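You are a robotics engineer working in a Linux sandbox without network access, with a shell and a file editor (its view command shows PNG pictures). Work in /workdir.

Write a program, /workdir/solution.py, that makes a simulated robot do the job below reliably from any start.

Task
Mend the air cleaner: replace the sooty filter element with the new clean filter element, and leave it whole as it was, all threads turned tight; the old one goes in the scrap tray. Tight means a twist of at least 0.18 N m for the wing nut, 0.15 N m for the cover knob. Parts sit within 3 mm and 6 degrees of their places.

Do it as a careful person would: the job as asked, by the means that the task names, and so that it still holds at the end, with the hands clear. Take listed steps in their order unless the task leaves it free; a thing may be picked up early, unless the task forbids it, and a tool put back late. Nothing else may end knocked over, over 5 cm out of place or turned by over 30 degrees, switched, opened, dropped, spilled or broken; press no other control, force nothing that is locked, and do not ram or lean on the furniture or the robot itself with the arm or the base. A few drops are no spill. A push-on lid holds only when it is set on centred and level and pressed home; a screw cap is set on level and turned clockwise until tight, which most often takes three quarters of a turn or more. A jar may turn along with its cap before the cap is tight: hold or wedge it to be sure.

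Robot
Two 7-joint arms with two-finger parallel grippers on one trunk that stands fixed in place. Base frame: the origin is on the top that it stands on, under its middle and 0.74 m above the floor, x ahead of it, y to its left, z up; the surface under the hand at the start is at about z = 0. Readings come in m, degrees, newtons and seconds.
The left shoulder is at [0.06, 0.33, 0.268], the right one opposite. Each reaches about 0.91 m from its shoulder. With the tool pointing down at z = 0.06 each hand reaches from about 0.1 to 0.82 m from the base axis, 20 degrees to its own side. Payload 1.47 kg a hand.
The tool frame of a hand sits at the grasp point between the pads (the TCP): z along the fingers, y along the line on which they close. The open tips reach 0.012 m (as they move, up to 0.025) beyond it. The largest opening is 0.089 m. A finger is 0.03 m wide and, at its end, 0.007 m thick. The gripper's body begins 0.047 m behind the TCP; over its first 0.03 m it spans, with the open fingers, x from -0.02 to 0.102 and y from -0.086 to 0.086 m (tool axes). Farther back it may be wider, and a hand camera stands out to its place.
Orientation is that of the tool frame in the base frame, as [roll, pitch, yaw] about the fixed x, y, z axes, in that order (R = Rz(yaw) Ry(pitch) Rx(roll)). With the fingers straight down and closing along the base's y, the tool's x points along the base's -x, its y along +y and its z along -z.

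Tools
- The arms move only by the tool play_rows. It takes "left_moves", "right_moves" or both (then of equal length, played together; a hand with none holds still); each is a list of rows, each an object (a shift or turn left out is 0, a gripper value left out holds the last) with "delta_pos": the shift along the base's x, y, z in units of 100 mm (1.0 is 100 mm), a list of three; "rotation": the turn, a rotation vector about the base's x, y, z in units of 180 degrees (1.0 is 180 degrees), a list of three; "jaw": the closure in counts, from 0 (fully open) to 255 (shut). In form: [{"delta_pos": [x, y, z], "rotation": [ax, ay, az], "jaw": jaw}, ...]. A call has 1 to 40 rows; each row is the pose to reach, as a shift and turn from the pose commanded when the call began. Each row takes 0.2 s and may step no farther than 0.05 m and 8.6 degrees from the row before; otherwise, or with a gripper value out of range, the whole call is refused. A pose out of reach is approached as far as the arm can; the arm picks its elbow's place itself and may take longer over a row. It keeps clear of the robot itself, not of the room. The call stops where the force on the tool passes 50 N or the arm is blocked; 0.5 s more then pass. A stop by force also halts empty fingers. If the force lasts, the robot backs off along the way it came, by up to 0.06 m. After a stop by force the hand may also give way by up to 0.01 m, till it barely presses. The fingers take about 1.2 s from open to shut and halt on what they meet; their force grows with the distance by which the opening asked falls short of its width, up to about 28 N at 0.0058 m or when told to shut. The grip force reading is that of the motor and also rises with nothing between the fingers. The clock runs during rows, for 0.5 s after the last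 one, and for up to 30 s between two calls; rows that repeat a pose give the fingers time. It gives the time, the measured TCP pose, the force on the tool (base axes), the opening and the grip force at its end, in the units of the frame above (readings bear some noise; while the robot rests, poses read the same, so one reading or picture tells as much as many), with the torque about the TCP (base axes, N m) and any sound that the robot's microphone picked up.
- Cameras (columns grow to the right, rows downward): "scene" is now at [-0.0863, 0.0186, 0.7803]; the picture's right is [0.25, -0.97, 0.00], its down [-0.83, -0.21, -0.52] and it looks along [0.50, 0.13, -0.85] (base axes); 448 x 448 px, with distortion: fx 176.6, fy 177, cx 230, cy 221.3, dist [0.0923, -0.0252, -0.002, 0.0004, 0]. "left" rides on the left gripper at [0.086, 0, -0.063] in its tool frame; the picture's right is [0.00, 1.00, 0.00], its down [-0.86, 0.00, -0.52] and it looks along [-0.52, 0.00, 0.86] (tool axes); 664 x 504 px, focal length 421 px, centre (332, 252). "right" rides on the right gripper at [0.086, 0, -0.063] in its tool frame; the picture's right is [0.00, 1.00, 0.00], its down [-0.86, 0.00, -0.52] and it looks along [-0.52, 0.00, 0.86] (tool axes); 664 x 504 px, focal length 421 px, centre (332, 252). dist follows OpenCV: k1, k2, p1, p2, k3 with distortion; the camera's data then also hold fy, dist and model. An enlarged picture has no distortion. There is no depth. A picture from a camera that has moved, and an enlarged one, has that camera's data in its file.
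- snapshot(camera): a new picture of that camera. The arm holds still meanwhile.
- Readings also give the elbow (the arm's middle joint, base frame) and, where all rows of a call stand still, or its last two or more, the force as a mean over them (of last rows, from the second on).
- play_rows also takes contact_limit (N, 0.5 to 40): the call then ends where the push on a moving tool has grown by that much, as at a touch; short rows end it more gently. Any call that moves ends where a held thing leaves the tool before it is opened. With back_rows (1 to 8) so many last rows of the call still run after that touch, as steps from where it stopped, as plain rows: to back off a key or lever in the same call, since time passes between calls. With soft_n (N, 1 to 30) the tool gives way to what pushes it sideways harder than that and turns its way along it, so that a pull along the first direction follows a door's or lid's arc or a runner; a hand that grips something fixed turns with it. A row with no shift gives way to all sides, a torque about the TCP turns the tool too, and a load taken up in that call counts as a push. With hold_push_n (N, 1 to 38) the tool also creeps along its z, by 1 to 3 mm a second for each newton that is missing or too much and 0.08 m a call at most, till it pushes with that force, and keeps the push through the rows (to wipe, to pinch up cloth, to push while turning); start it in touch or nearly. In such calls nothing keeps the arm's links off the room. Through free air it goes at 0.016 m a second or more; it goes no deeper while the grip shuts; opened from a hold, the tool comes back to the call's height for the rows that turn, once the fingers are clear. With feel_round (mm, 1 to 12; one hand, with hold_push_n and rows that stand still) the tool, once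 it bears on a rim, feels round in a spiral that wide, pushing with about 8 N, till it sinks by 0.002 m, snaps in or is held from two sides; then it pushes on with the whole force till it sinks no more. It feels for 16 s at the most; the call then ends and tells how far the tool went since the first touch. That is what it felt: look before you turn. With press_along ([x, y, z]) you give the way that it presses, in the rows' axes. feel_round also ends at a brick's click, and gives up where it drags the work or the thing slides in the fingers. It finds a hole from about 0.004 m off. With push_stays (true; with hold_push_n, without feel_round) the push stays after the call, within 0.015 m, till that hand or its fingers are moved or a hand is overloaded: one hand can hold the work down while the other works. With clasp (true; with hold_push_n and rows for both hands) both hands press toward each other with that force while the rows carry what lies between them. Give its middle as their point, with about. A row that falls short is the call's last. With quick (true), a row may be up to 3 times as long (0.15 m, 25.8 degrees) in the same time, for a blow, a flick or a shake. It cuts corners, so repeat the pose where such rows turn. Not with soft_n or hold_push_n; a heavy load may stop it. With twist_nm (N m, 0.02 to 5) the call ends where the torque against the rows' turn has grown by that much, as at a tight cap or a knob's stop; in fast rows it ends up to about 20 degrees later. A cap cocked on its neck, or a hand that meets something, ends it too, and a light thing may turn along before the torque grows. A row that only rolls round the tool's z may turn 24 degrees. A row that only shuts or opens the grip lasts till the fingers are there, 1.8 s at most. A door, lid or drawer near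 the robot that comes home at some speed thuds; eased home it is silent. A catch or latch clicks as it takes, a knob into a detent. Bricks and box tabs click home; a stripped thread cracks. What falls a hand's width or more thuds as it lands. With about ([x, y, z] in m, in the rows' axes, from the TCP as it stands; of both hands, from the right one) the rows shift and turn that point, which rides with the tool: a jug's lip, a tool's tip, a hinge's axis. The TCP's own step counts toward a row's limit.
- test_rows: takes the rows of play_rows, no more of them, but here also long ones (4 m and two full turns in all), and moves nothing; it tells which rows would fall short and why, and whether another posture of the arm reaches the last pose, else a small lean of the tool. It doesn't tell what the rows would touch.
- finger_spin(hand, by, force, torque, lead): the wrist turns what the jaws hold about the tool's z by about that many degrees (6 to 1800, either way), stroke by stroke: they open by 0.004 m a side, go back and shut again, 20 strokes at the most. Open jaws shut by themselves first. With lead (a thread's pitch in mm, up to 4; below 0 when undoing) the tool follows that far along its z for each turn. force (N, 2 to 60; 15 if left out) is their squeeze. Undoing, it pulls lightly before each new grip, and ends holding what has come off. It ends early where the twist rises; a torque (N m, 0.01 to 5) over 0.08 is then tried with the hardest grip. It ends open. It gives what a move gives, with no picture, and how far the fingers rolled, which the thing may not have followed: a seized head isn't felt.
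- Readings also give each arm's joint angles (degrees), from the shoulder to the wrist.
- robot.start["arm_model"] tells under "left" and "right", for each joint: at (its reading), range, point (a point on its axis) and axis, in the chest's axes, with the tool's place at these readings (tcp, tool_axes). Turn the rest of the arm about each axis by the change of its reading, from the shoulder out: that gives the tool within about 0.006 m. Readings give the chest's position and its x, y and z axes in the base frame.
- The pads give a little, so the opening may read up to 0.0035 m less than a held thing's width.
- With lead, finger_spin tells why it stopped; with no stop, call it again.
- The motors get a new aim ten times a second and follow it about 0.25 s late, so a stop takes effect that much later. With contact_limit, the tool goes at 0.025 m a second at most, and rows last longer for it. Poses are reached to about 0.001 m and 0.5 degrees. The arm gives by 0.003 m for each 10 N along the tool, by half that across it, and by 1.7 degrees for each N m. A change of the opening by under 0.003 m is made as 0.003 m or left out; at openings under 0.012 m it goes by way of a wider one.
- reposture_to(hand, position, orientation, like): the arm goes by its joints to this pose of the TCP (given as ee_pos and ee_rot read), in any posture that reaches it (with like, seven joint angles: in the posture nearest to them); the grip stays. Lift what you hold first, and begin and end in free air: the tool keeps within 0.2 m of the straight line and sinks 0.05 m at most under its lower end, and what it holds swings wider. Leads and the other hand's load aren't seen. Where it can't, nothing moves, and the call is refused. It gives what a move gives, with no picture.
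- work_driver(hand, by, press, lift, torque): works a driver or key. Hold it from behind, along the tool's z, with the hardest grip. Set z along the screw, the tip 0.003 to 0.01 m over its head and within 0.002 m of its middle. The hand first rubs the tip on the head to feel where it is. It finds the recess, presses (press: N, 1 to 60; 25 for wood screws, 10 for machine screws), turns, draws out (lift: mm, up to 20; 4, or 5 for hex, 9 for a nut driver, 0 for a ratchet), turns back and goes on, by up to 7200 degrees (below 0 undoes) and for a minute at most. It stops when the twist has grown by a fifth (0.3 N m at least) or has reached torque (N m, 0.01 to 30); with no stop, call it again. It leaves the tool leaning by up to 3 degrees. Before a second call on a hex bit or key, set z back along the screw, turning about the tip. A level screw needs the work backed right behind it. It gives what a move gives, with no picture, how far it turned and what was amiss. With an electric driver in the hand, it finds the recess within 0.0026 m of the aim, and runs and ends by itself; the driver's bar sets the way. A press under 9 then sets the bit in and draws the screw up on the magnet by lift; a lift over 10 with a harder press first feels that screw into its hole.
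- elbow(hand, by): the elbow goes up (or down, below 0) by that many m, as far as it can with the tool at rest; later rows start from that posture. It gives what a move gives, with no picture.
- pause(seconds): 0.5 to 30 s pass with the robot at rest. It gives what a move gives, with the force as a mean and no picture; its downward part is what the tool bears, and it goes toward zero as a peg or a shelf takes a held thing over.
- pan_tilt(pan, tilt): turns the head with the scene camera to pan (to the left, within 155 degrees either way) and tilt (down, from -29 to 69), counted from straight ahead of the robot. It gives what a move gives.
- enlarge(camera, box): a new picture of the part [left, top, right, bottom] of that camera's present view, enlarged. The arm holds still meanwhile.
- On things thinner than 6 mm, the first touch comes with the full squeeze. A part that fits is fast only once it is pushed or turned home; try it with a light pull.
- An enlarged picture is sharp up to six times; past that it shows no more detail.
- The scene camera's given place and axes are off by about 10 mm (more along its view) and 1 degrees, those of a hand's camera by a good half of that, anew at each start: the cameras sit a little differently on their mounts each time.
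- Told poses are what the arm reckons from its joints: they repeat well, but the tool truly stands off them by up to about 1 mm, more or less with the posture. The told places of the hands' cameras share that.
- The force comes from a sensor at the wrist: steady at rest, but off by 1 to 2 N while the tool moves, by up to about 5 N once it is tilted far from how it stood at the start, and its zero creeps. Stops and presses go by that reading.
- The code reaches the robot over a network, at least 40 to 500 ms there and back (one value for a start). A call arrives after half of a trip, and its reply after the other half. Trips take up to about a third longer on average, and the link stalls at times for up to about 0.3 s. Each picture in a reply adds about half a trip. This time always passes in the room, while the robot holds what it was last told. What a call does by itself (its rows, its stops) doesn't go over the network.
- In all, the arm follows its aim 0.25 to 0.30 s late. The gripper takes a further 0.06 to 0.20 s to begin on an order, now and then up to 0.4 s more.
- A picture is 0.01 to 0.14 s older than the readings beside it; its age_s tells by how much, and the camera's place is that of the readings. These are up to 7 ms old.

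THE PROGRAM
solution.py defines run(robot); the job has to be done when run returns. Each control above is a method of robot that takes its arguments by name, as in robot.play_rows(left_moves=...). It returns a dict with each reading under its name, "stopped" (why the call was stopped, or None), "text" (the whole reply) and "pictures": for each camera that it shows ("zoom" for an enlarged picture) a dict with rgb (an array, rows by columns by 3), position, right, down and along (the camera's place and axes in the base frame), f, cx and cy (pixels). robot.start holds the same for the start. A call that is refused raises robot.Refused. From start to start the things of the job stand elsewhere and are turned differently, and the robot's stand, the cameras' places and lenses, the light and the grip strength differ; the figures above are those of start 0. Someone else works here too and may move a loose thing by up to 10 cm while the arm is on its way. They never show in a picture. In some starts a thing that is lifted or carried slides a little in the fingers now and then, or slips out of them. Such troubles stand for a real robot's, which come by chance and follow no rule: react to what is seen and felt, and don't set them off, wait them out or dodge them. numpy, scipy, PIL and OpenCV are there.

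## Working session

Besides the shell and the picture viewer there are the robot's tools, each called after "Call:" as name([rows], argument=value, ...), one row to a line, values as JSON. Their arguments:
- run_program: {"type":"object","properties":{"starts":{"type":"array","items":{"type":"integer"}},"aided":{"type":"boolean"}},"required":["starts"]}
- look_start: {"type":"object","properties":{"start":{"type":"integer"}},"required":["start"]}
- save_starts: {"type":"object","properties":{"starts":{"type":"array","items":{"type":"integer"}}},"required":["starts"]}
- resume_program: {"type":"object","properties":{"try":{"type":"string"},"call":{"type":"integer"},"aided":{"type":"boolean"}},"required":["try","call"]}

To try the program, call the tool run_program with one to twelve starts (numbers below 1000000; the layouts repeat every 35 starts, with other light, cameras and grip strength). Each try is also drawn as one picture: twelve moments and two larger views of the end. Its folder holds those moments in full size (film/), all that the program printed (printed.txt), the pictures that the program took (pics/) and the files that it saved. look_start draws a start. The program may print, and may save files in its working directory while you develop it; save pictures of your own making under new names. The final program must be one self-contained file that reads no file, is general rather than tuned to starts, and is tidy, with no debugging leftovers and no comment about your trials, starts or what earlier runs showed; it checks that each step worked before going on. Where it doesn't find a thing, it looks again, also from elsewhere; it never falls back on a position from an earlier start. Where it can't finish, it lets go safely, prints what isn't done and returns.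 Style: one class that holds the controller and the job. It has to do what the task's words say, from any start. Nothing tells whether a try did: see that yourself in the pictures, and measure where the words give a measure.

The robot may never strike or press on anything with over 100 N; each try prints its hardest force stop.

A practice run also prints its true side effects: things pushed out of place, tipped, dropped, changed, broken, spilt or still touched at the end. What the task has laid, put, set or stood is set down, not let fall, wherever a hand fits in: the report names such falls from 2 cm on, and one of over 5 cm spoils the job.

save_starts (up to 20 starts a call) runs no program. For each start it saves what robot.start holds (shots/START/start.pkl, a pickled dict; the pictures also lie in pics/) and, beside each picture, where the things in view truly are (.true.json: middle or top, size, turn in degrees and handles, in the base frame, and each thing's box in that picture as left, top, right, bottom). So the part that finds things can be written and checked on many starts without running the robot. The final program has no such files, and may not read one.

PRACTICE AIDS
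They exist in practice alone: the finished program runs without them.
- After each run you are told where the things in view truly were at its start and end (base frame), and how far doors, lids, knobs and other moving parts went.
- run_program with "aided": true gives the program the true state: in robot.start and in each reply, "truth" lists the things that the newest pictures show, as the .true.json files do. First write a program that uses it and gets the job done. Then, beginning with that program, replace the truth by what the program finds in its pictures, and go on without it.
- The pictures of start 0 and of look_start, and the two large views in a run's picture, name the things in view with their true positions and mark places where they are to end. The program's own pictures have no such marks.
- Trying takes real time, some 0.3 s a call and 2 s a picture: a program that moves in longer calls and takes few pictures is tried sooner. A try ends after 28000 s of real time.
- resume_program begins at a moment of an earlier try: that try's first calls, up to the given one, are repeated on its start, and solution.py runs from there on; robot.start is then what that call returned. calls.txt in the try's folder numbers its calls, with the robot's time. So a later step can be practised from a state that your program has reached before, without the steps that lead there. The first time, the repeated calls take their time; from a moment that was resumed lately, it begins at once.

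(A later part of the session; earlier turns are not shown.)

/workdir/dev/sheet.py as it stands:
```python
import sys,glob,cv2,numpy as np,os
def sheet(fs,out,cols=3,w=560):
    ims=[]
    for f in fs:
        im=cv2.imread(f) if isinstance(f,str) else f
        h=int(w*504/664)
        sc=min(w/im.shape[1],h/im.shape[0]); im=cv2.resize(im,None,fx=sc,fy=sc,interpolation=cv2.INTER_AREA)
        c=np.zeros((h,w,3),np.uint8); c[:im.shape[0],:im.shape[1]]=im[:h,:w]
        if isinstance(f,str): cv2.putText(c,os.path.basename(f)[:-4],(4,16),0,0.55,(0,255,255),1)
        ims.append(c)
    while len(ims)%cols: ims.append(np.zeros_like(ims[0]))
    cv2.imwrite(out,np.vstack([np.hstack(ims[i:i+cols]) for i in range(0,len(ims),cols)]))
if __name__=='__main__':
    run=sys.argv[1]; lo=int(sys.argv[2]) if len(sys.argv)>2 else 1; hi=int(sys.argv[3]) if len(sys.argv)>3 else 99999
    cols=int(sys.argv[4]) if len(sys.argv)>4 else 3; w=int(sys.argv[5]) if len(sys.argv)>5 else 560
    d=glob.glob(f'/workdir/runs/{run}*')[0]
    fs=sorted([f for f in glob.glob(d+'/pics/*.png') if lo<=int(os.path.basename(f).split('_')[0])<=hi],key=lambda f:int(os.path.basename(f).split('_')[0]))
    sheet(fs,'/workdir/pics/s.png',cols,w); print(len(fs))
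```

```bash
cd /workdir && cat src/30_vision.py src/35_edges.py
```

```text
    # ------------------------------------------------------------------ pictures

    def look(self, camera):
        """Let the arm settle and take a picture."""
        self.call("pause", seconds=0.5)
        return self.view_of(camera, self.call("snapshot", camera=camera)["pictures"][camera])

    def view_of(self, camera, picture):
        """A picture with what is needed to interpret it."""
        told = np.eye(4)
        told[:3] = np.transpose([picture[key] for key in ("right", "down", "along", "position")])
        focal = picture["f"], picture.get("fy", picture["f"])
        view = {"camera": camera, "told": told, "focal": np.array(focal, float),
                "middle": np.array([picture["cx"], picture["cy"]]) - 0.5,
                "dist": picture.get("dist"),
                "rgb": cv2.GaussianBlur(picture["rgb"].astype(np.float32), (0, 0), 0.8),
                "balls": [], "fingers": []}
        for hand in SIDE:
            centres, radii, link = self.balls_now(hand)
            shown = link < (7 if hand == camera else 8)
            view["balls"] += list(zip(centres[shown], radii[shown]))
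        if camera in SIDE:
            tool, width = self.tool(camera), self.width(camera)
            reach = self.tip_reach(width)
            place = self.lenses.setdefault(camera, self.apply(np.linalg.inv(tool), told[:3, 3]))
            told[:3, 3], view["tool"] = self.apply(tool, place), tool
            for side in (1, -1):
                view["fingers"] += [
                    (tool @ self.frame(0, side * (width / 2 + 0.005), reach - 0.03),
                     (0.0155, 0.005, 0.03)),
                    (tool @ self.frame(0, side * (width / 2 + 0.022), reach - 0.062),
                     (0.012, 0.02, 0.03))]
        height, breadth = view["rgb"].shape[:2]
        pixels = np.stack(np.meshgrid(np.arange(1.5, breadth, 4), np.arange(1.5, height, 4)), -1)
        flat = (pixels - view["middle"]) / view["focal"]
        if view["dist"] is not None:
            flat = cv2.undistortPoints(flat.reshape(-1, 1, 2), np.eye(3),
                                       np.array(view["dist"], float)).reshape(flat.shape)
        rays = np.concatenate([flat, np.ones_like(flat[..., :1])], axis=-1)
        view["rays"] = rays / np.linalg.norm(rays, axis=-1, keepdims=True)
        view["colours"] = self.colour_maps(view)
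        return view

    def eye(self, view):
        return view["told"] @ self.mounts.get(view["camera"], np.eye(4))

    def project(self, view, points, eye=None):
        eye = self.eye(view) if eye is None else eye
        local = (points - eye[:3, 3]) @ eye[:3, :3]
        flat = np.clip(local[..., :2] / np.maximum(local[..., 2:], 1e-3), -2.5, 2.5)
        if view["dist"] is not None:
            k1, k2, p1, p2, k3 = view["dist"]
            x, y = flat[..., 0], flat[..., 1]
            square = x * x + y * y
            bent = np.minimum(square, (view["rays"][0, 0, 2] ** -2 - 1) * 1.1)
            gain = 1 + bent * (k1 + bent * (k2 + bent * k3))
            flat = np.stack([x * gain + 2 * p1 * x * y + p2 * (square + 2 * x * x),
                             y * gain + 2 * p2 * x * y + p1 * (square + 2 * y * y)], axis=-1)
        return (flat * view["focal"] + view["middle"]).astype(np.float32)

    def free_range(self, view, ignore=()):
        """How far each ray of a view runs before the robot or a known thing stops it."""
        eye = self.eye(view)
        slack = 0.001 if view["camera"] in self.mounts else 0.008
        rays = view["rays"] @ eye[:3, :3].T
        depth = np.full(rays.shape[:2], 9.0)
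        for centre, radius in view["balls"]:
            along = rays @ (centre - eye[:3, 3])
            miss = np.sum((centre - eye[:3, 3]) ** 2) - along ** 2
            hit = (miss < (radius + slack) ** 2) & (along > 0)
            depth[hit] = np.minimum(depth[hit], along[hit] - radius)
        boxes = [(pose, np.add(half, rounding)) for pose, half, rounding in self.room(ignore)]
        for pose, half in boxes + view["fingers"]:
            origin = (eye[:3, 3] - pose[:3, 3]) @ pose[:3, :3]
            slopes = 1 / (rays @ pose[:3, :3] + 1e-12)
            span = np.add(half, slack) * np.abs(slopes)
            enter, leave = (-origin * slopes - span).max(-1), (-origin * slopes + span).min(-1)
            hit = (enter < leave) & (leave > 0)
            depth[hit] = np.minimum(depth[hit], enter[hit])
        return depth.astype(np.float32)

    def in_sight(self, view, depth, points, pixels):
        column, row = np.moveaxis(pixels // 4, -1, 0).astype(int)
        inside = (row >= 1) & (row < len(depth) - 1) & (column >= 1) & (column < len(depth[0]) - 1)
        distance = np.linalg.norm(points - self.eye(view)[:3, 3], axis=-1)
        return inside & (depth[row * inside, column * inside] > distance - 0.004)

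    @staticmethod
    def ramp(values, zero, one):
        return np.clip((values - zero) / (one - zero), 0, 1)

    def colour_maps(self, view):
        """How much each pixel looks like each material, judged against the table's wood."""
        logs = np.log(view["rgb"] + 10)
        eye = self.eye(view)
        rays = view["rays"] @ eye[:3, :3].T
        ground = eye[:3, 3] + rays * eye[2, 3] / np.maximum(-rays[..., 2:], 1e-3)
        sample = logs[1::4, 1::4][:rays.shape[0], :rays.shape[1]]
        warm, cool = sample[..., 0] - sample[..., 1], sample[..., 2] - sample[..., 1]
        wooden = (np.abs(warm - 0.18) < 0.16) & (np.abs(cool + 0.42) < 0.16)
        wooden &= (sample[..., 1] > 4.2) & (np.abs(ground[..., 1]) < 0.6)
        wooden &= np.abs(ground[..., 0] - 0.2) < 0.35
        if wooden.sum() > 300:
            self.wood[view["camera"]] = np.median(sample[wooden], axis=0)
        logs -= self.wood.get(view["camera"], np.log([200, 165, 112])).astype(np.float32)
        light, warm, cool = logs.mean(axis=2), logs[..., 0] - logs[..., 1], logs[..., 2] - logs[..., 1]
        ramp, bluish = self.ramp, cool - 0.2 * np.maximum(light, -0.6)
        red, green = ramp(warm, 0.3, 0.45), ramp(-warm - 0.5 * cool, 0.08, 0.16) * ramp(warm, -0.15, -0.22)
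        wood = ramp(np.abs(bluish), 0.15, 0.09) * ramp(np.abs(warm), 0.14, 0.08) * ramp(light, -0.8, -0.6)
        yellow = ramp(bluish, -0.25, -0.45) * (1 - red) * (1 - green)
        dark = np.maximum(ramp(light, -0.55, -0.8) * (1 - red) * (1 - green), yellow)
        pale = ramp(bluish - warm, 0.22, 0.34) * ramp(light, -1.0, -0.7) * (1 - green)
        printed = cv2.morphologyEx(pale, cv2.MORPH_CLOSE, np.ones((41, 41), np.uint8))
        return {"wood": wood, "around": wood, "red": red, "green": green, "base": green,
                "steel": 1 - wood, "dark": dark, "yellow": yellow, "pale": pale, "paper": printed * (1 - wood)}

    # ------------------------------------------------------------------ finding things by colour

    @staticmethod
    def oval(half_length, half_breadth, squareness, count):
        """Evenly spaced points on a rounded rectangle."""
        angles = np.linspace(0, 2 * np.pi, 721)
        points = np.stack([np.cos(angles), np.sin(angles)], axis=1)
        points /= np.sum(np.abs(points) ** squareness, axis=1, keepdims=True) ** (1 / squareness)
        points *= half_length, half_breadth
        run = np.append(0, np.cumsum(np.linalg.norm(np.diff(points, axis=0), axis=1)))
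        marks = (np.arange(count) + 0.5) * run[-1] / count
        return np.stack([np.interp(marks, run, column) for column in points.T], axis=1)

    def layer(self, views, depths, colour, xs, ys, z, hopeful=False):
        """A level slice through the scene: how far the views agree on a colour at each point."""
        points = np.stack([*np.meshgrid(xs, ys), np.full((len(ys), len(xs)), z)], axis=-1)
        total, count, best = (np.zeros(points.shape[:2], np.float32) for _ in range(3))
        for view, depth in zip(views, depths):
            pixels = self.project(view, points)
            seen = self.in_sight(view, depth, points, pixels)
            value = cv2.remap(view["colours"][colour], pixels, None, cv2.INTER_LINEAR) * seen
            total, count, best = total + value, count + seen, np.maximum(best, value)
        if hopeful:
            return np.where(count > 0, best, np.float32(0.45))
        return (total + 0.1) / (count + 0.25)

    def search(self, name, views, area=WORK_AREA, z=0.0, facing=None):
        """The pose in an area at which a standing thing matches the colours best, and its score."""
        cell = float(np.clip(PARTS[name]["size"][0] / 22, 0.003, 0.008))
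        pad = int((PARTS[name]["size"][0] * 0.62 + 0.04) / cell)
        xs, ys = (np.arange(area[k] - pad * cell, area[k + 2] + pad * cell, cell) for k in (0, 1))
        depths = [self.free_range(view, (name,)) for view in views]
        rings = []
        for colour, height, length, breadth, squareness, *shift in PARTS[name]["colours"]:
            hopeful = colour in ("around", "base")
            rings.append((colour == "around", self.oval(length, breadth, squareness, 24) + (0, sum(shift)),
                          self.layer(views, depths, colour, xs, ys, z + height, hopeful)))
        rows, columns = len(ys) - 2 * pad, len(xs) - 2 * pad
        best = (0.0, np.eye(4))
        for yaw in np.arange(0, PARTS[name]["period"], 4 if facing is not None else 6):
            turn, sums, counts = self.frame(yaw=yaw)[:2, :2], np.zeros((2, rows, columns), np.float32), [0, 0]
            for outside, ring, layer in rings:
                for column, row in np.round(ring @ turn.T / cell).astype(int) + pad:
                    sums[int(outside)] += layer[row:row + rows, column:column + columns]
                counts[int(outside)] += len(ring)
            scores = (sums[0] / counts[0]) ** 2 * (0.4 + 0.6 * sums[1] / counts[1])
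            if facing is not None:
                x, y = np.meshgrid(facing[0] - xs[pad:-pad], facing[1] - ys[pad:-pad])
                scores *= -(x * turn[0, 1] + y * turn[1, 1]) > 0.6 * np.hypot(x, y) + 0.02
                scores *= np.hypot(x, y) < 0.42
            row, column = np.unravel_index(scores.argmax(), scores.shape)
            if scores[row, column] > best[0]:
                best = float(scores[row, column]), self.frame(xs[column + pad], ys[row + pad], z, yaw)
        return best[1], best[0]

    # ------------------------------------------------------------------ measuring by edges

    def shape(self, name):
        """A part's edges as pairs of close points, and its solids as stacks of slices."""
        if name not in self.shapes:
            edges, solids = [], []
            for solid in PARTS[name]["solids"]:
                pose, rings = self.frame(*solid.get("at", ())), np.array(solid["rings"])
                hole = solid.get("hole")
                outlines = [*rings, (rings[-1, 0], *hole)] if hole else rings
                for z, length, breadth, squareness in () if "ragged" in solid else outlines:
                    count = int(np.clip(12 * round((length + breadth) * 120), 24, 96))
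                    ring = self.oval(length, breadth, squareness, 8 * count)
                    ring *= 1 + solid.get("lobes", 0) * np.cos(6 * np.arctan2(ring[:, 1:], ring[:, :1]))
                    ring = self.apply(pose, np.insert(ring, 2, z, axis=1))
                    edges.append(ring.reshape(count, 8, 3)[:, 3:5])
                levels = np.linspace(rings[0, 0], rings[-1, 0], 1 + int(np.ceil(np.ptp(rings[:, 0]) / 0.004)))
                slices = [np.interp(levels, rings[:, 0], column) for column in rings.T]
                solids.append((pose, *slices, hole))
            self.shapes[name] = np.concatenate(edges), solids
        return self.shapes[name]

    def hidden(self, points, origin, scene):
        """Which points the parts of a scene hide from an eye at the origin."""
        hidden = np.zeros(len(points), bool)
        for name, pose in scene:
            for own, levels, length, breadth, squareness, hole in self.shape(name)[1]:
                back = np.linalg.inv(pose @ own)
                local = self.apply(back, points)
                ray = self.apply(back, origin) - local
                share = (levels - local[:, 2:]) / (ray[:, 2:] + 1e-12)
                x, y = (np.abs(local[:, k, None] + share * ray[:, k, None]) for k in (0, 1))
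                inside = (share > 0.002) & (share < 1) & (x < length) & (y < breadth)
                inside &= ((x / (length - 2e-4)) ** squareness
                           + (y / (breadth - 2e-4)) ** squareness < 1)
                if hole:
                    inside &= (x / (hole[0] + 2e-4)) ** hole[2] + (y / (hole[1] + 2e-4)) ** hole[2] > 1
                hidden |= inside.any(axis=1)
        return hidden

    def shown_edges(self, view, depth, group, pose, around, most=1000):
        """The edges of a group of parts that a view shows, in the group's frame, and their normals
        in the picture."""
        edges = np.concatenate([self.apply(own, self.shape(name)[0]) for name, own in group])
        edges = edges[::1 + len(edges) // (2 * most)]
        points = self.apply(pose, edges)
        pixels = self.project(view, points)
        shown = self.in_sight(view, depth, points[:, 0], pixels[:, 0])
        scene = [(name, pose @ own) for name, own in group] + list(around)
        shown[shown] = ~self.hidden(points[shown, 0], self.eye(view)[:3, 3], scene)
        along = pixels[shown, 1] - pixels[shown, 0]
        along /= np.linalg.norm(along, axis=1, keepdims=True) + 1e-9
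        return edges[shown].mean(axis=1), along[:, ::-1] * [1, -1]

    @staticmethod
    def slopes(view):
        """How the colour changes along x and along y, as a share of the brightness."""
        if "slopes" not in view:
            scale = 1 / (8 * (view["rgb"].mean(axis=2, keepdims=True) + 40))
            view["slopes"] = [cv2.Sobel(view["rgb"], -1, dx, 1 - dx) for dx in (1, 0)], 8 * scale[..., 0]
        return view["slopes"]

    def grain(self, view, blur):
        """The direction of the edges near each pixel, as a vector at the double angle."""
        if ("grain", blur) not in view:
            (across, down), scale = self.slopes(view)
            xx, yy, xy = (cv2.GaussianBlur((a * b).sum(axis=2) * scale ** 2, (0, 0), blur)
                          for a, b in ((across, across), (down, down), (across, down)))
            view["grain", blur] = np.stack([xx - yy, 2 * xy], -1) / (xx + yy + 0.06)[..., None]
        return view["grain", blur]

    def agreement(self, view, pixels, normals, blur):
        """How well the picture's edges run along the expected ones, summed over the last axis."""
        double = np.stack([normals[:, 0] ** 2 - normals[:, 1] ** 2, 2 * normals.prod(axis=1)], 1)
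        found = cv2.remap(self.grain(view, blur), pixels, None, cv2.INTER_LINEAR)
        return found.reshape(len(pixels), -1) @ double.ravel()

    def edge_offsets(self, view, pixels, normals, reach):
        """How far along each normal the nearest clear edge lies; NaN where there is none."""
        steps = np.arange(-reach - 0.5, reach + 1, 0.5)
        line = (pixels[:, None] + steps[:, None] * normals[:, None]).astype(np.float32)
        (across, down), scale = self.slopes(view)
        across, down, scale = (cv2.remap(image, line, None, cv2.INTER_CUBIC)
                               for image in (across, down, scale))
        cos, sin = normals[:, 0, None, None], normals[:, 1, None, None]
        slope = np.linalg.norm(across * cos + down * sin, axis=2)
        skew = np.linalg.norm(down * cos - across * sin, axis=2)
        before, middle, after = slope[:, :-2], slope[:, 1:-1], slope[:, 2:]
        strength = (slope * scale * (slope > 1.6 * skew))[:, 1:-1] * (middle >= before) * (middle > after)
        merit = np.sqrt(strength) * (strength > 0.15) * np.exp(-(steps[1:-1] / reach) ** 2)
        rows, best = np.arange(len(pixels)), merit.argmax(axis=1)
        before, middle, after = before[rows, best], middle[rows, best], after[rows, best]
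        offsets = steps[1:-1][best] + 0.25 * (after - before) / (2 * middle - before - after + 1e-9)
        return np.where(merit[rows, best] > 0, offsets, np.nan)

    def align(self, views, depths, group, pose, around, reach):
        """The best match on a grid of shifts along x, y and z and turns about z and y."""
        pixel = min(np.linalg.norm(self.eye(view)[:3, 3] - pose[:3, 3]) / view["focal"][0]
                    for view in views)
        turn = np.degrees(2 * pixel / PARTS[group[0][0]]["size"][0])
        reach, best = np.array(reach[:5], float), (-1.0, pose)
        for blur in (2.5, 1.2):
            steps = 1.3 * blur * np.array([pixel, pixel, 1.7 * pixel, 1.3 * turn, 2 * turn])
            counts = np.minimum(np.ceil(reach / steps), 16).astype(int)
            marks = [np.linspace(-far, far, 2 * count + 1) for far, count in zip(reach, counts)]
            shifts = np.array(list(itertools.product(*marks[:3]))) @ pose[:3, :3].T
            pose, best = best[1], (-1.0, best[1])
            for yaw, pitch in itertools.product(*marks[3:]):
                turned = pose @ self.frame(yaw=yaw, pitch=pitch)
                total, count = np.zeros(len(shifts)), 10
                for view, depth in zip(views, depths):
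                    points, normals = self.shown_edges(view, depth, group, turned, around, 120)
                    if len(points):
                        pixels = self.project(view, self.apply(turned, points) + shifts[:, None])
                        total += self.agreement(view, pixels, normals, blur)
                        count += len(points)
                if total.max() / count > best[0]:
                    best = total.max() / count, self.frame(*shifts[total.argmax()]) @ turned
            reach = reach / np.maximum(counts, 1)
        return best[1]

    def refine(self, views, depths, group, pose, around, spread, start):
        """Least squares on the edges: the pose, and the share of its edges that were found."""
        basis = np.diag(spread)[spread > 0]
        numbers = self.numbers_of(np.linalg.inv(pose) @ start)[spread > 0] / spread[spread > 0]
        for reach in (4, 3, 2, 2):
            poses = [pose @ self.frame(*(numbers + step) @ basis)
                     for step in (0, *0.02 * np.eye(len(basis)))]
            rows, offsets = [np.zeros((0, len(basis)))], [np.zeros(0)]
            for view, depth in zip(views, depths):
                points, normals = self.shown_edges(view, depth, group, poses[0], around)
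                if len(points):
                    pixels = self.project(view, np.array([self.apply(p, points) for p in poses]))
                    offsets.append(self.edge_offsets(view, pixels[0], normals, reach))
                    rows.append(np.sum((pixels[1:] - pixels[0]) * normals, axis=2).T / 0.02)
            rows, offsets = np.concatenate(rows), np.concatenate(offsets)
            found = np.isfinite(offsets)
            rows, offsets, step = rows[found], offsets[found], np.zeros(len(basis))
            for _ in range(4):
                errors = offsets - rows @ step
                weighted = rows.T * np.maximum(0, 1 - (errors / reach) ** 2) ** 2 / 4
                step = np.linalg.solve(weighted @ rows + np.eye(len(basis)),
                                       weighted @ offsets - numbers)
            numbers += step
        return pose @ self.frame(*numbers @ basis), np.sum(np.abs(errors) < 1) / (len(found) + 10)

    def measure(self, views, group, pose, reach, around=(), ignore=()):
        """Fit a rigid group of parts to the edges in some views. reach tells how far the given
        pose may be off along x, y and z and about z, y and x. Returns the pose and its merit."""
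        ignore = [*ignore, *(name for name, _ in (*group, *around))]
        depths = [self.free_range(view, ignore) for view in views]
        start = self.align(views, depths, group, pose, around, reach)
        return self.refine(views, depths, group, pose, around, np.array(reach) / 2, start)
```

```bash
cd /workdir && cat dev/d_survey.py dev/logs.py dev/mock.py dev/evs.py dev/evl.py dev/t6.py
```

```text
import sys,pickle,time
class Dev(AirCleanerJob):
    log=[]
    def snap(self,hand,tag):
        rep=self.robot.snapshot(camera=hand); p=dict(rep['pictures'][hand]); p['rgb']=cv2.imencode('.png',p['rgb'])[1].tobytes()
        self.log.append(dict(tag=tag,hand=hand,pic=p,state={k:v for k,v in self.state.items() if k not in('pictures','arm_model')},truth=rep.get('truth')))
        pickle.dump(self.log,open('log.pkl','wb'))
    def call(self,control,**a):
        rep=super().call(control,**a)
        print('  ',control,round(self.state['time'],1),rep['stopped'],[l for l in rep['text'].split('\n') if 'reach' in l]); return rep
    def goto(self,hand,st):
        st=np.array(st)*[1,SIDE[hand],1,SIDE[hand]]; t=time.time()
        k=self.swing_to(hand,st); print(hand,st,k,self.state[hand+'_joint angles'],round(time.time()-t,1)); return k
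def run(robot):
    sys.stdout=open('out.txt','w',buffering=1)
    j=Dev(robot)
    order=sorted(SIDE,key=lambda h:-SIDE[h]*j.station(h)[1])
    for h in order:
        if j.goto(h,REST): j.snap(h,'rest')
    for h in order:
        for k,o in enumerate(OUTLOOKS):
            if j.goto(h,o): j.snap(h,'out%d'%k)
        j.goto(h,REST)
import pickle,numpy as np,cv2,sys
sys.path.insert(0,'/workdir/dev')
def old():
    D={}
    for r in ('006','008','009','011','012','013','014'):
        for n,p,st,tr in pickle.load(open(f'/workdir/runs/{r}_start7/log.pkl','rb')): D[n]=(p,st,tr)
    return D
def load(run):
    L=pickle.load(open(f'/workdir/runs/{run}/log.pkl','rb'))
    for e in L: e['pic']['rgb']=cv2.imdecode(np.frombuffer(e['pic']['rgb'],'u1'),1)
    return L
def truths(L):
    T={}
    for e in L:
        for t in e['truth'] or []:
            if 'centre' in t: T[t['name']]=t
            elif 'top' in t: T.setdefault(t['name'],dict(t,centre=t['top']))
    return T
import sys,numpy as np,pickle
sys.path.insert(0,'/workdir/dev')
from kin0 import *
class Mock:
    class Refused(Exception): pass
    def __init__(s,i):
        s.start=pickle.load(open(f'/workdir/shots/{i}/start.pkl','rb')); st=s.start
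        s.A={h:Arm(st['arm_model'][h],np.array(st['chest position'])) for h in('left','right')}
        s.q={h:np.radians(st[h+'_joint angles']) for h in s.A}; s.w={h:0.0888 for h in s.A}; s.t=0; s.rng=np.random.default_rng(i); s.nrep=0
    def reply(s):
        r={'time':s.t,'stopped':None,'text':''}
        for h in s.A:
            p,R,_,_=s.A[h].fk(s.q[h]); r[h+'_ee_pos']=list(p); r[h+'_ee_rot']=list(Rot.from_matrix(R).as_euler('xyz',degrees=True))
            r[h+'_joint angles']=np.degrees(s.q[h]).round(1).tolist(); r[h+'_width']=s.w[h]; r[h+'_wrist_force']=[0,0,0]
        return r
    def play_rows(s,left_moves=None,right_moves=None,**k):
        h='left' if left_moves else 'right'; p0,R0,_,_=s.A[h].fk(s.q[h]); lp=np.zeros(3); lr=np.zeros(3)
        for r in left_moves or right_moves:
            d=np.array(r['delta_pos'])/10; rv=np.array(r['rotation'])*np.pi
            assert np.linalg.norm(d-lp)<0.0501 and np.degrees((Rot.from_rotvec(rv)*Rot.from_rotvec(lr).inv()).magnitude())<24.1,(d-lp,rv,lr); lp=d; lr=rv
            s.q[h]=s.A[h].follow(s.q[h],p0+d,Rot.from_rotvec(rv).as_matrix()@R0,n=2); s.t+=0.2
            if 'jaw' in r: s.w[h]=0.0888*(1-r['jaw']/255)
        s.t+=0.8; return s.reply()
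    def reposture_to(s,hand,position,orientation,like):
        s.t+=2.5; s.nrep+=1
        s.q[hand]=s.A[hand].follow(np.radians(like)+s.rng.normal(0,0.06,7),np.array(position),Rot.from_euler('xyz',orientation,degrees=True).as_matrix(),n=4); return s.reply()
    def snapshot(s,camera): return {'pictures':{camera:{'rgb':np.zeros((2,2,3),'u1')}}}
import sys,pickle,time; sys.path[:0]=['/workdir','/workdir/dev']
import solution as S,mock,numpy as np,cv2
from logs import *
np.set_printoptions(precision=4,suppress=True,linewidth=200)
T=pickle.load(open('/workdir/dev/truth.pkl','rb'))
NAMES={'cleaner':'filter cover','leaflet':'air cleaner leaflet','tray':'scrap tray','new element':'clean filter element','old element':'sooty filter element','sleeve':'foam sleeve','plate':'filter plate','nut':'wing nut','cover':'filter cover','knob':'cover knob'}
def job(s): return S.AirCleanerJob(mock.Mock(s%35))
def views(j,L):
    V=[]
    for e in L: j.state.update(e['state']); V.append(j.view_of(e['hand'],e['pic']))
    return V
def err(j,name,pose,t):
    if NAMES[name] not in t: return np.round([*pose[:2,3],j.yaw_of(pose)],3)
    t=t[NAMES[name]]; return np.round([*(pose[:2,3]-t['centre'][:2])*1000,j.wrap(j.yaw_of(pose)-t['yaw'],360 if name=='leaflet' else 180)],0)
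if __name__=='__main__':
  for s in (map(int,sys.argv[1:]) if sys.argv[1:] else range(35)):
    j=job(s); t0=time.time(); V=views(j,load(T[s]['run'])); out=[]
    for name,cell in (('leaflet',0.01),('cleaner',0.006),('tray',0.006),('new element',0.005)):
        pose,sc=j.search(name,V,S.WORK_AREA,cell); j.things[name]=pose; out.append(f'{name[:4]} {sc:.2f} {err(j,name,pose,T[s])}')
    print(s,*out,round(time.time()-t0,1))
from evs import *
from sheet import sheet
T0=pickle.load(open('truth0.pkl','rb')); ims=[]
def outline(j,v,im,name,pose,col=(0,0,255)):
    e=j.shape(name)[0][:,0]; P=j.apply(pose,e); px=j.project(v,P); front=(P-j.eye(v)[:3,3])@j.eye(v)[:3,2]>0.02
    for q in px[front]: cv2.circle(im,tuple(q.astype(int).tolist()),3,col,-1)
if __name__=='__main__':
  for s in (map(int,sys.argv[1:]) if sys.argv[1:] else range(35)):
    j=job(s); t0=time.time(); V0=[j.view_of(k,p) for k,p in j.robot.start['pictures'].items()]; L=load(T[s]['run']); V=views(j,L); out=[]
    for name in ('cleaner','leaflet','tray','new element'):
        pose,sc=j.search(name,V,facing=j.things['cleaner'][:2,3] if name=='leaflet' else None); j.things[name]=pose; out.append(f'{name[:4]} {sc:.2f} {err(j,name,pose,T[s])}')
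    print(s,*out,round(time.time()-t0,1))
    if 'air cleaner leaflet' not in T[s]:
        v=[v for v in V0 if v['camera']=='scene'][0]; im=j.robot.start['pictures']['scene']['rgb'][:,:,::-1].copy(); outline(j,v,im,'leaflet',j.things['leaflet']); cv2.putText(im,str(s),(5,25),0,0.8,(0,255,255),2); ims.append(im)
  sheet(ims,'/workdir/pics/s.png',4,500)
from shp import *
j.mounts['right']=F(-0.0066,0.0047,-0.0093,-0.4997,0.7049,-0.0626); C=C@F(0.0002,0.0001)
rng=np.random.default_rng(0); I=np.eye(4)
tests=[('b',G('cleaner','cover','knob'),C,(.015,.015,.012,6,1,1),()),
('new0',[('new element',I)],F(0.5133,-0.2084,0,-105.1),(.015,.015,0,20,0,0),()),
('knob_down',[('knob',I)],F(0.4204,-0.2808,0,116.4),(.012,.012,0,30,0,0),()),
('nut_down',[('nut',I)],F(0.3692,-0.300,0,162),(.01,.01,0,90,0,0),()),
('nut180',[('nut',I)],C@F(z=0.139),(.001,.001,0.002,90,0,0),[('plate',C@F(z=0.126))]),
('nut90',[('nut',I)],C@F(z=0.139),(.001,.001,0.002,90,0,0),[('plate',C@F(z=0.126))]),
('cover_down',[('cover',I)],F(0.3618,0.0598,0,89.8),(.015,.015,0,20,0,0),()),
('plate_down',[('plate',I)],F(0.5006,-0.0003,0,89.35),(.015,.015,0,20,0,0),()),
('foam_down',[('sleeve',I)],F(0.521,0.1287,0,90),(.015,.015,0,20,0,0),()),
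('base1',[('tray',I)],F(0.4512,-0.4359,0,114),(.02,.02,0,20,0,0),()),
]
for k,g,p,reach,ar in tests:
    v=VC(k); out=[]; t=time.time()
    for i in range(5):
        q=p@F(*(rng.uniform(-.8,.8,6)*reach)); r,sh=j.measure([v],g,q,reach,ar); d=np.linalg.inv(p)@r
        out.append([*d[:3,3]*1000,j.wrap(j.yaw_of(d),S.PARTS[g[0][0]]['period']),sh])
    print(k,round((time.time()-t)/5,2)); print(np.round(out,2))
```

```bash
cd /workdir && cat dev/shp.py | head -80; ls runs; ls runs/014* ; cat dev/lib0.py | head -120; nproc; free -g
```

```text
import sys,pickle,time; sys.path[:0]=['/workdir','/workdir/dev']
import solution as S,mock,numpy as np,cv2
from logs import *
from sheet import sheet
np.set_printoptions(precision=4,suppress=True,linewidth=200)
D=old(); j=S.AirCleanerJob(mock.Mock(7)); F=j.frame
def V(k):
    j.state.update(D[k][1]); v=j.view_of('right',D[k][0]); v['name']=k; v['tool']=j.tool('right'); v['raw']=D[k][0]['rgb']; return v
def draw(v,groups,zoom=2,box=None,around=()):
    im=cv2.resize(v['raw'][:,:,::-1],None,fx=zoom,fy=zoom,interpolation=cv2.INTER_CUBIC).copy(); allp=[]
    for g,pose in groups:
        p,n=j.shown_edges(v,j.free_range(v),g,pose,around)
        if not len(p): continue
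        px=j.project(v,j.apply(pose,p)); o=j.edge_offsets(v,px,n,2); allp.append(px)
        for q,oo in zip(px,o): cv2.circle(im,tuple(((q+0.5)*zoom*16-8).astype(int).tolist()),20,(0,255,0) if abs(oo)<1 else (255,0,255),-1,cv2.LINE_AA,4)
    if box=='auto':
        a=np.concatenate(allp); lo=np.maximum(0,(a.min(0)-15)*zoom).astype(int); hi=((a.max(0)+15)*zoom).astype(int); im=im[lo[1]:hi[1],lo[0]:hi[0]].copy()
    cv2.putText(im,v.get('name',''),(5,20),0,0.7,(0,255,255),2); return im
Z={'cleaner':0,'old element':0.078,'new element':0.078,'sleeve':0.082,'plate':0.126,'nut':0.139,'cover':0.078,'knob':0.167}
def G(*n): return [(k,F(z=Z[k])) for k in n]
C=F(0.4,-0.12,0,90)
from scipy.spatial.transform import Rotation as Rot
def show(M): return np.round(M[:3,3]*1000,1),np.round(Rot.from_matrix(M[:3,:3]).as_euler('xyz',degrees=True),2)
NOM=F(0.086,0,-0.063,90,0,-31.15)
def VT(k):
    v=V(k); v['told']=v['tool']@NOM; return v
def VC(k):
    v=V(k); v['told'][:3,3]-=(0.0002,-0.0018,0.0001); return v
def bundle(items,params,x0,sig,setter,reaches=(8,6,4,3,2,2),verbose=True):
    """items: function(x)-> list of (view,group,pose,around); setter(x) sets shapes and mounts"""
    x=np.array(x0,float); x0=x.copy(); sig=np.array(sig,float)
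    def allpts(x):
        setter(x); j.shapes.clear()
        return [(v,g,p,a,np.concatenate([j.apply(p@o,j.shape(n)[0]) for n,o in g])) for v,g,p,a in items(x)]
    for reach in reaches:
        base=allpts(x); M=[]
        for v,g,p,a,pts in base:
            if 'depth' not in v: v['depth']=j.free_range(v)
            px=j.project(v,pts); sh=j.in_sight(v,v['depth'],pts[:,0],px[:,0]); sh[sh]=~j.hidden(pts[sh,0],j.eye(v)[:3,3],[(n,p@o) for n,o in g]+list(a))
            al=px[sh,1]-px[sh,0]; al/=np.linalg.norm(al,axis=1,keepdims=True)+1e-9; n=al[:,::-1]*[1,-1]; c=px[sh].mean(1)
            M.append((sh,n,c,j.edge_offsets(v,c,n,reach)))
        J=[]
        for k in range(len(x)):
            d=np.zeros(len(x)); d[k]=sig[k]*0.02; b=allpts(x+d)
            if any(len(b_[4])!=len(m[0]) for b_,m in zip(b,M)): d=-d; b=allpts(x+d)
            J.append(np.concatenate([((j.project(v,pts[sh]).mean(1)-c)*n).sum(1) for (v,_,_,_,pts),(sh,n,c,_) in zip(b,M)])/d[k]*sig[k])
        J=np.array(J).T; o=np.concatenate([m[3] for m in M]); ok=np.isfinite(o); J=J[ok]; o=o[ok]; st=np.zeros(len(x))
        for _ in range(5):
            e=o-J@st; W=J.T*np.maximum(0,1-(e/reach)**2)**2/2; H=W@J+np.eye(len(x)); st=np.linalg.solve(H,W@o-(x-x0)/sig)
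        x+=st*sig
    allpts(x); sd=np.sqrt(np.diag(np.linalg.inv(H)))*sig
    if verbose:
        print('inliers',(abs(e)<1).sum(),'of',len(ok),'rms',np.sqrt(np.mean(e[abs(e)<1.5]**2)).round(3))
        for p,a,b in zip(params,x,sd): print(f'  {p}={a:.4f}±{b:.4f}',end='')
        print()
    return x
MOUNT=[-0.0070,0.0055,-0.0088,-0.4158,0.7981,0.1558]
j.mounts['right']=F(*MOUNT); C=C@F(-0.0006,-0.0012,0,0.03)
def rect(v,pose,z,half=0.1,res=0.00025):
    xs=np.arange(-half,half,res); X,Y=np.meshgrid(xs,-xs); px=j.project(v,j.apply(pose,np.stack([X,Y,X*0+z],-1)))
    im=cv2.remap(v['raw'][:,:,::-1].copy(),px,None,cv2.INTER_CUBIC); ov=im.copy()
    for g in np.arange(-half,half,0.01):
        k=int(round((g+half)/res)); c=(0,255,255) if abs(round(g*100))%5==0 else (255,255,255)
        cv2.line(ov,(k,0),(k,len(xs)),c,1); cv2.line(ov,(0,k),(len(xs),k),c,1)
    return cv2.addWeighted(im,0.7,ov,0.3,0)
002_start1
004_start0
005_start7
006_start7
007_start7
008_start7
009_start7
010_start0
010_start1
010_start2
010_start3
010_start4
010_start5
011_start7
012_start7
013_start7
014_start7
015_start29
016_start29
017_start0
017_start1
017_start13
017_start15
017_start4
017_start5
017_start7
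017_start9
018_start10
018_start11
018_start12
018_start14
018_start16
018_start17
018_start18
018_start19
018_start2
018_start3
018_start6
018_start8
019_start20
019_start21
019_start22
019_start23
019_start24
019_start25
019_start26
019_start27
019_start28
019_start29
019_start30
019_start31
020_start32
020_start33
020_start34
021_start29
calls.txt
film
film.png
log.pkl
out.txt
pics
printed.txt
solution.py
import numpy as np, pickle, cv2
from scipy.spatial.transform import Rotation as Rot
np.set_printoptions(precision=4, suppress=True, linewidth=200)
def Rdown(yaw): return Rot.from_euler('xyz',[180,0,yaw],degrees=True)
class B:
    def __init__(s,robot):
        s.r=robot; s.st=dict(robot.start); s.n=0; s.truth={}; s.tr(robot.start); s.log=[]
    def tr(s,rep):
        for t in rep.get('truth') or []:
            if 'centre' in t: s.truth[t['name']]=t
    def up(s,rep,verbose=True,h=None):
        s.tr(rep)
        if 'time' in rep: s.st.update(rep)
        if verbose:
            keep=[l for l in rep['text'].split('\n') if not l.startswith(('chest','head pan')) and not (h and l.startswith('left' if h=='right' else 'right')) and 'elbow' not in l and 'joints allow' not in l]
            print('   ',' | '.join(keep).replace(str(h)+'_',''), '| stopped:',rep['stopped'] )
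        return rep
    def pos(s,h): return np.array(s.st[h+'_ee_pos'])
    def rot(s,h): return Rot.from_euler('xyz',s.st[h+'_ee_rot'],degrees=True)
    def yaw(s,h): 
        x=s.rot(h).apply([1,0,0]); return np.degrees(np.arctan2(x[1],x[0]))
    def rows(s,h,p=None,R=None,jaw=None,step=0.04,ang=8.0,turn=None):
        d=np.zeros(3) if p is None else np.array(p)-s.pos(h)
        rv=np.zeros(3) if R is None else (R*s.rot(h).inv()).as_rotvec(degrees=True)
        if turn is not None: rv=np.array([0,0,turn*1.0])
        n=max(1,int(np.ceil(max(np.linalg.norm(d)/step,np.linalg.norm(rv)/ang))))
        out=[]
        for i in range(1,n+1):
            r={'delta_pos':list(d*10*i/n),'rotation':list(rv/180*i/n)}
            if jaw is not None: r['jaw']=int(jaw)
            out.append(r)
        return out
    def go(s,h,p=None,R=None,jaw=None,step=0.04,ang=8.0,turn=None,v=True,**k):
        return s.up(s.r.play_rows(**{h+'_moves':s.rows(h,p,R,jaw,step,ang,turn)},**k),v,h)
    def rel(s,h,d,step=0.04,v=True,hold=0,**k):
        rows=s.rows(h,s.pos(h)+np.array(d),step=step); rows+=[rows[-1]]*hold
        return s.up(s.r.play_rows(**{h+'_moves':rows},**k),v,h)
    def jaw(s,h,j,n=1,v=True,**k):
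        return s.up(s.r.play_rows(**{h+'_moves':[{'jaw':int(j)}]*n},**k),v,h)
    def snap(s,h,name=None):
        rep=s.r.snapshot(camera=h); s.tr(rep); p=rep['pictures'][h]
        if name:
            s.log.append((name,p,{k:v for k,v in s.st.items() if k not in('pictures',)},rep.get('truth')))
            pickle.dump(s.log,open('log.pkl','wb'))
        return p
    def zoom(s,h,box,name=None):
        rep=s.r.enlarge(camera=h,box=box); s.tr(rep); p=rep['pictures']['zoom']
        if name:
            s.log.append((name,p,{k:v for k,v in s.st.items() if k not in('pictures',)},rep.get('truth')))
            pickle.dump(s.log,open('log.pkl','wb'))
        return p
    def pt(s):
        for t in s.truth.values(): print('  T',t['name'],t['centre'],t['size'],t['yaw'],t['tilt'],t['foot_top_z'],{k:v for k,v in t.items() if k not in('name','centre','size','yaw','tilt','foot_top_z','box')})

    def park(s,h):
        sg=1 if h=='left' else -1
        s.go(h,[0.3,sg*0.6,0.42],v=True)
    def roll(s,h,deg,dz=0.0,rate=22.0,v=True,**k):
        n=int(np.ceil(abs(deg)/rate))
        rows=[{'delta_pos':[0,0,dz*10*i/n],'rotation':[0,0,deg/180*i/n]} for i in range(1,n+1)]
        return s.up(s.r.play_rows(**{h+'_moves':rows},**k),v,h)
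    def F(s,h):
        return np.array(s.up(s.r.pause(seconds=0.5),False)[h+'_mean force'])
def J(w): return int(round(255*(1-w/0.0888)))
CAMR=np.array([[0,1,0],[-0.8555,0,-0.5178],[-0.5178,0,0.8555]]).T
CAMP=np.array([0.086,0,-0.063])
def campose(pos,target,down):
    a=np.array(target,float)-pos; a/=np.linalg.norm(a); d=np.array(down,float); d-=a*(a@d); d/=np.linalg.norm(d)
    R=np.array([np.cross(d,a),d,a]).T@CAMR.T
    return list(np.array(pos)-R@CAMP), list(Rot.from_matrix(R).as_euler('xyz',degrees=True))
2
               total        used        free      shared  buff/cache   available
Mem:               3           0           3           0           0           3
Swap:              0           0           0
```

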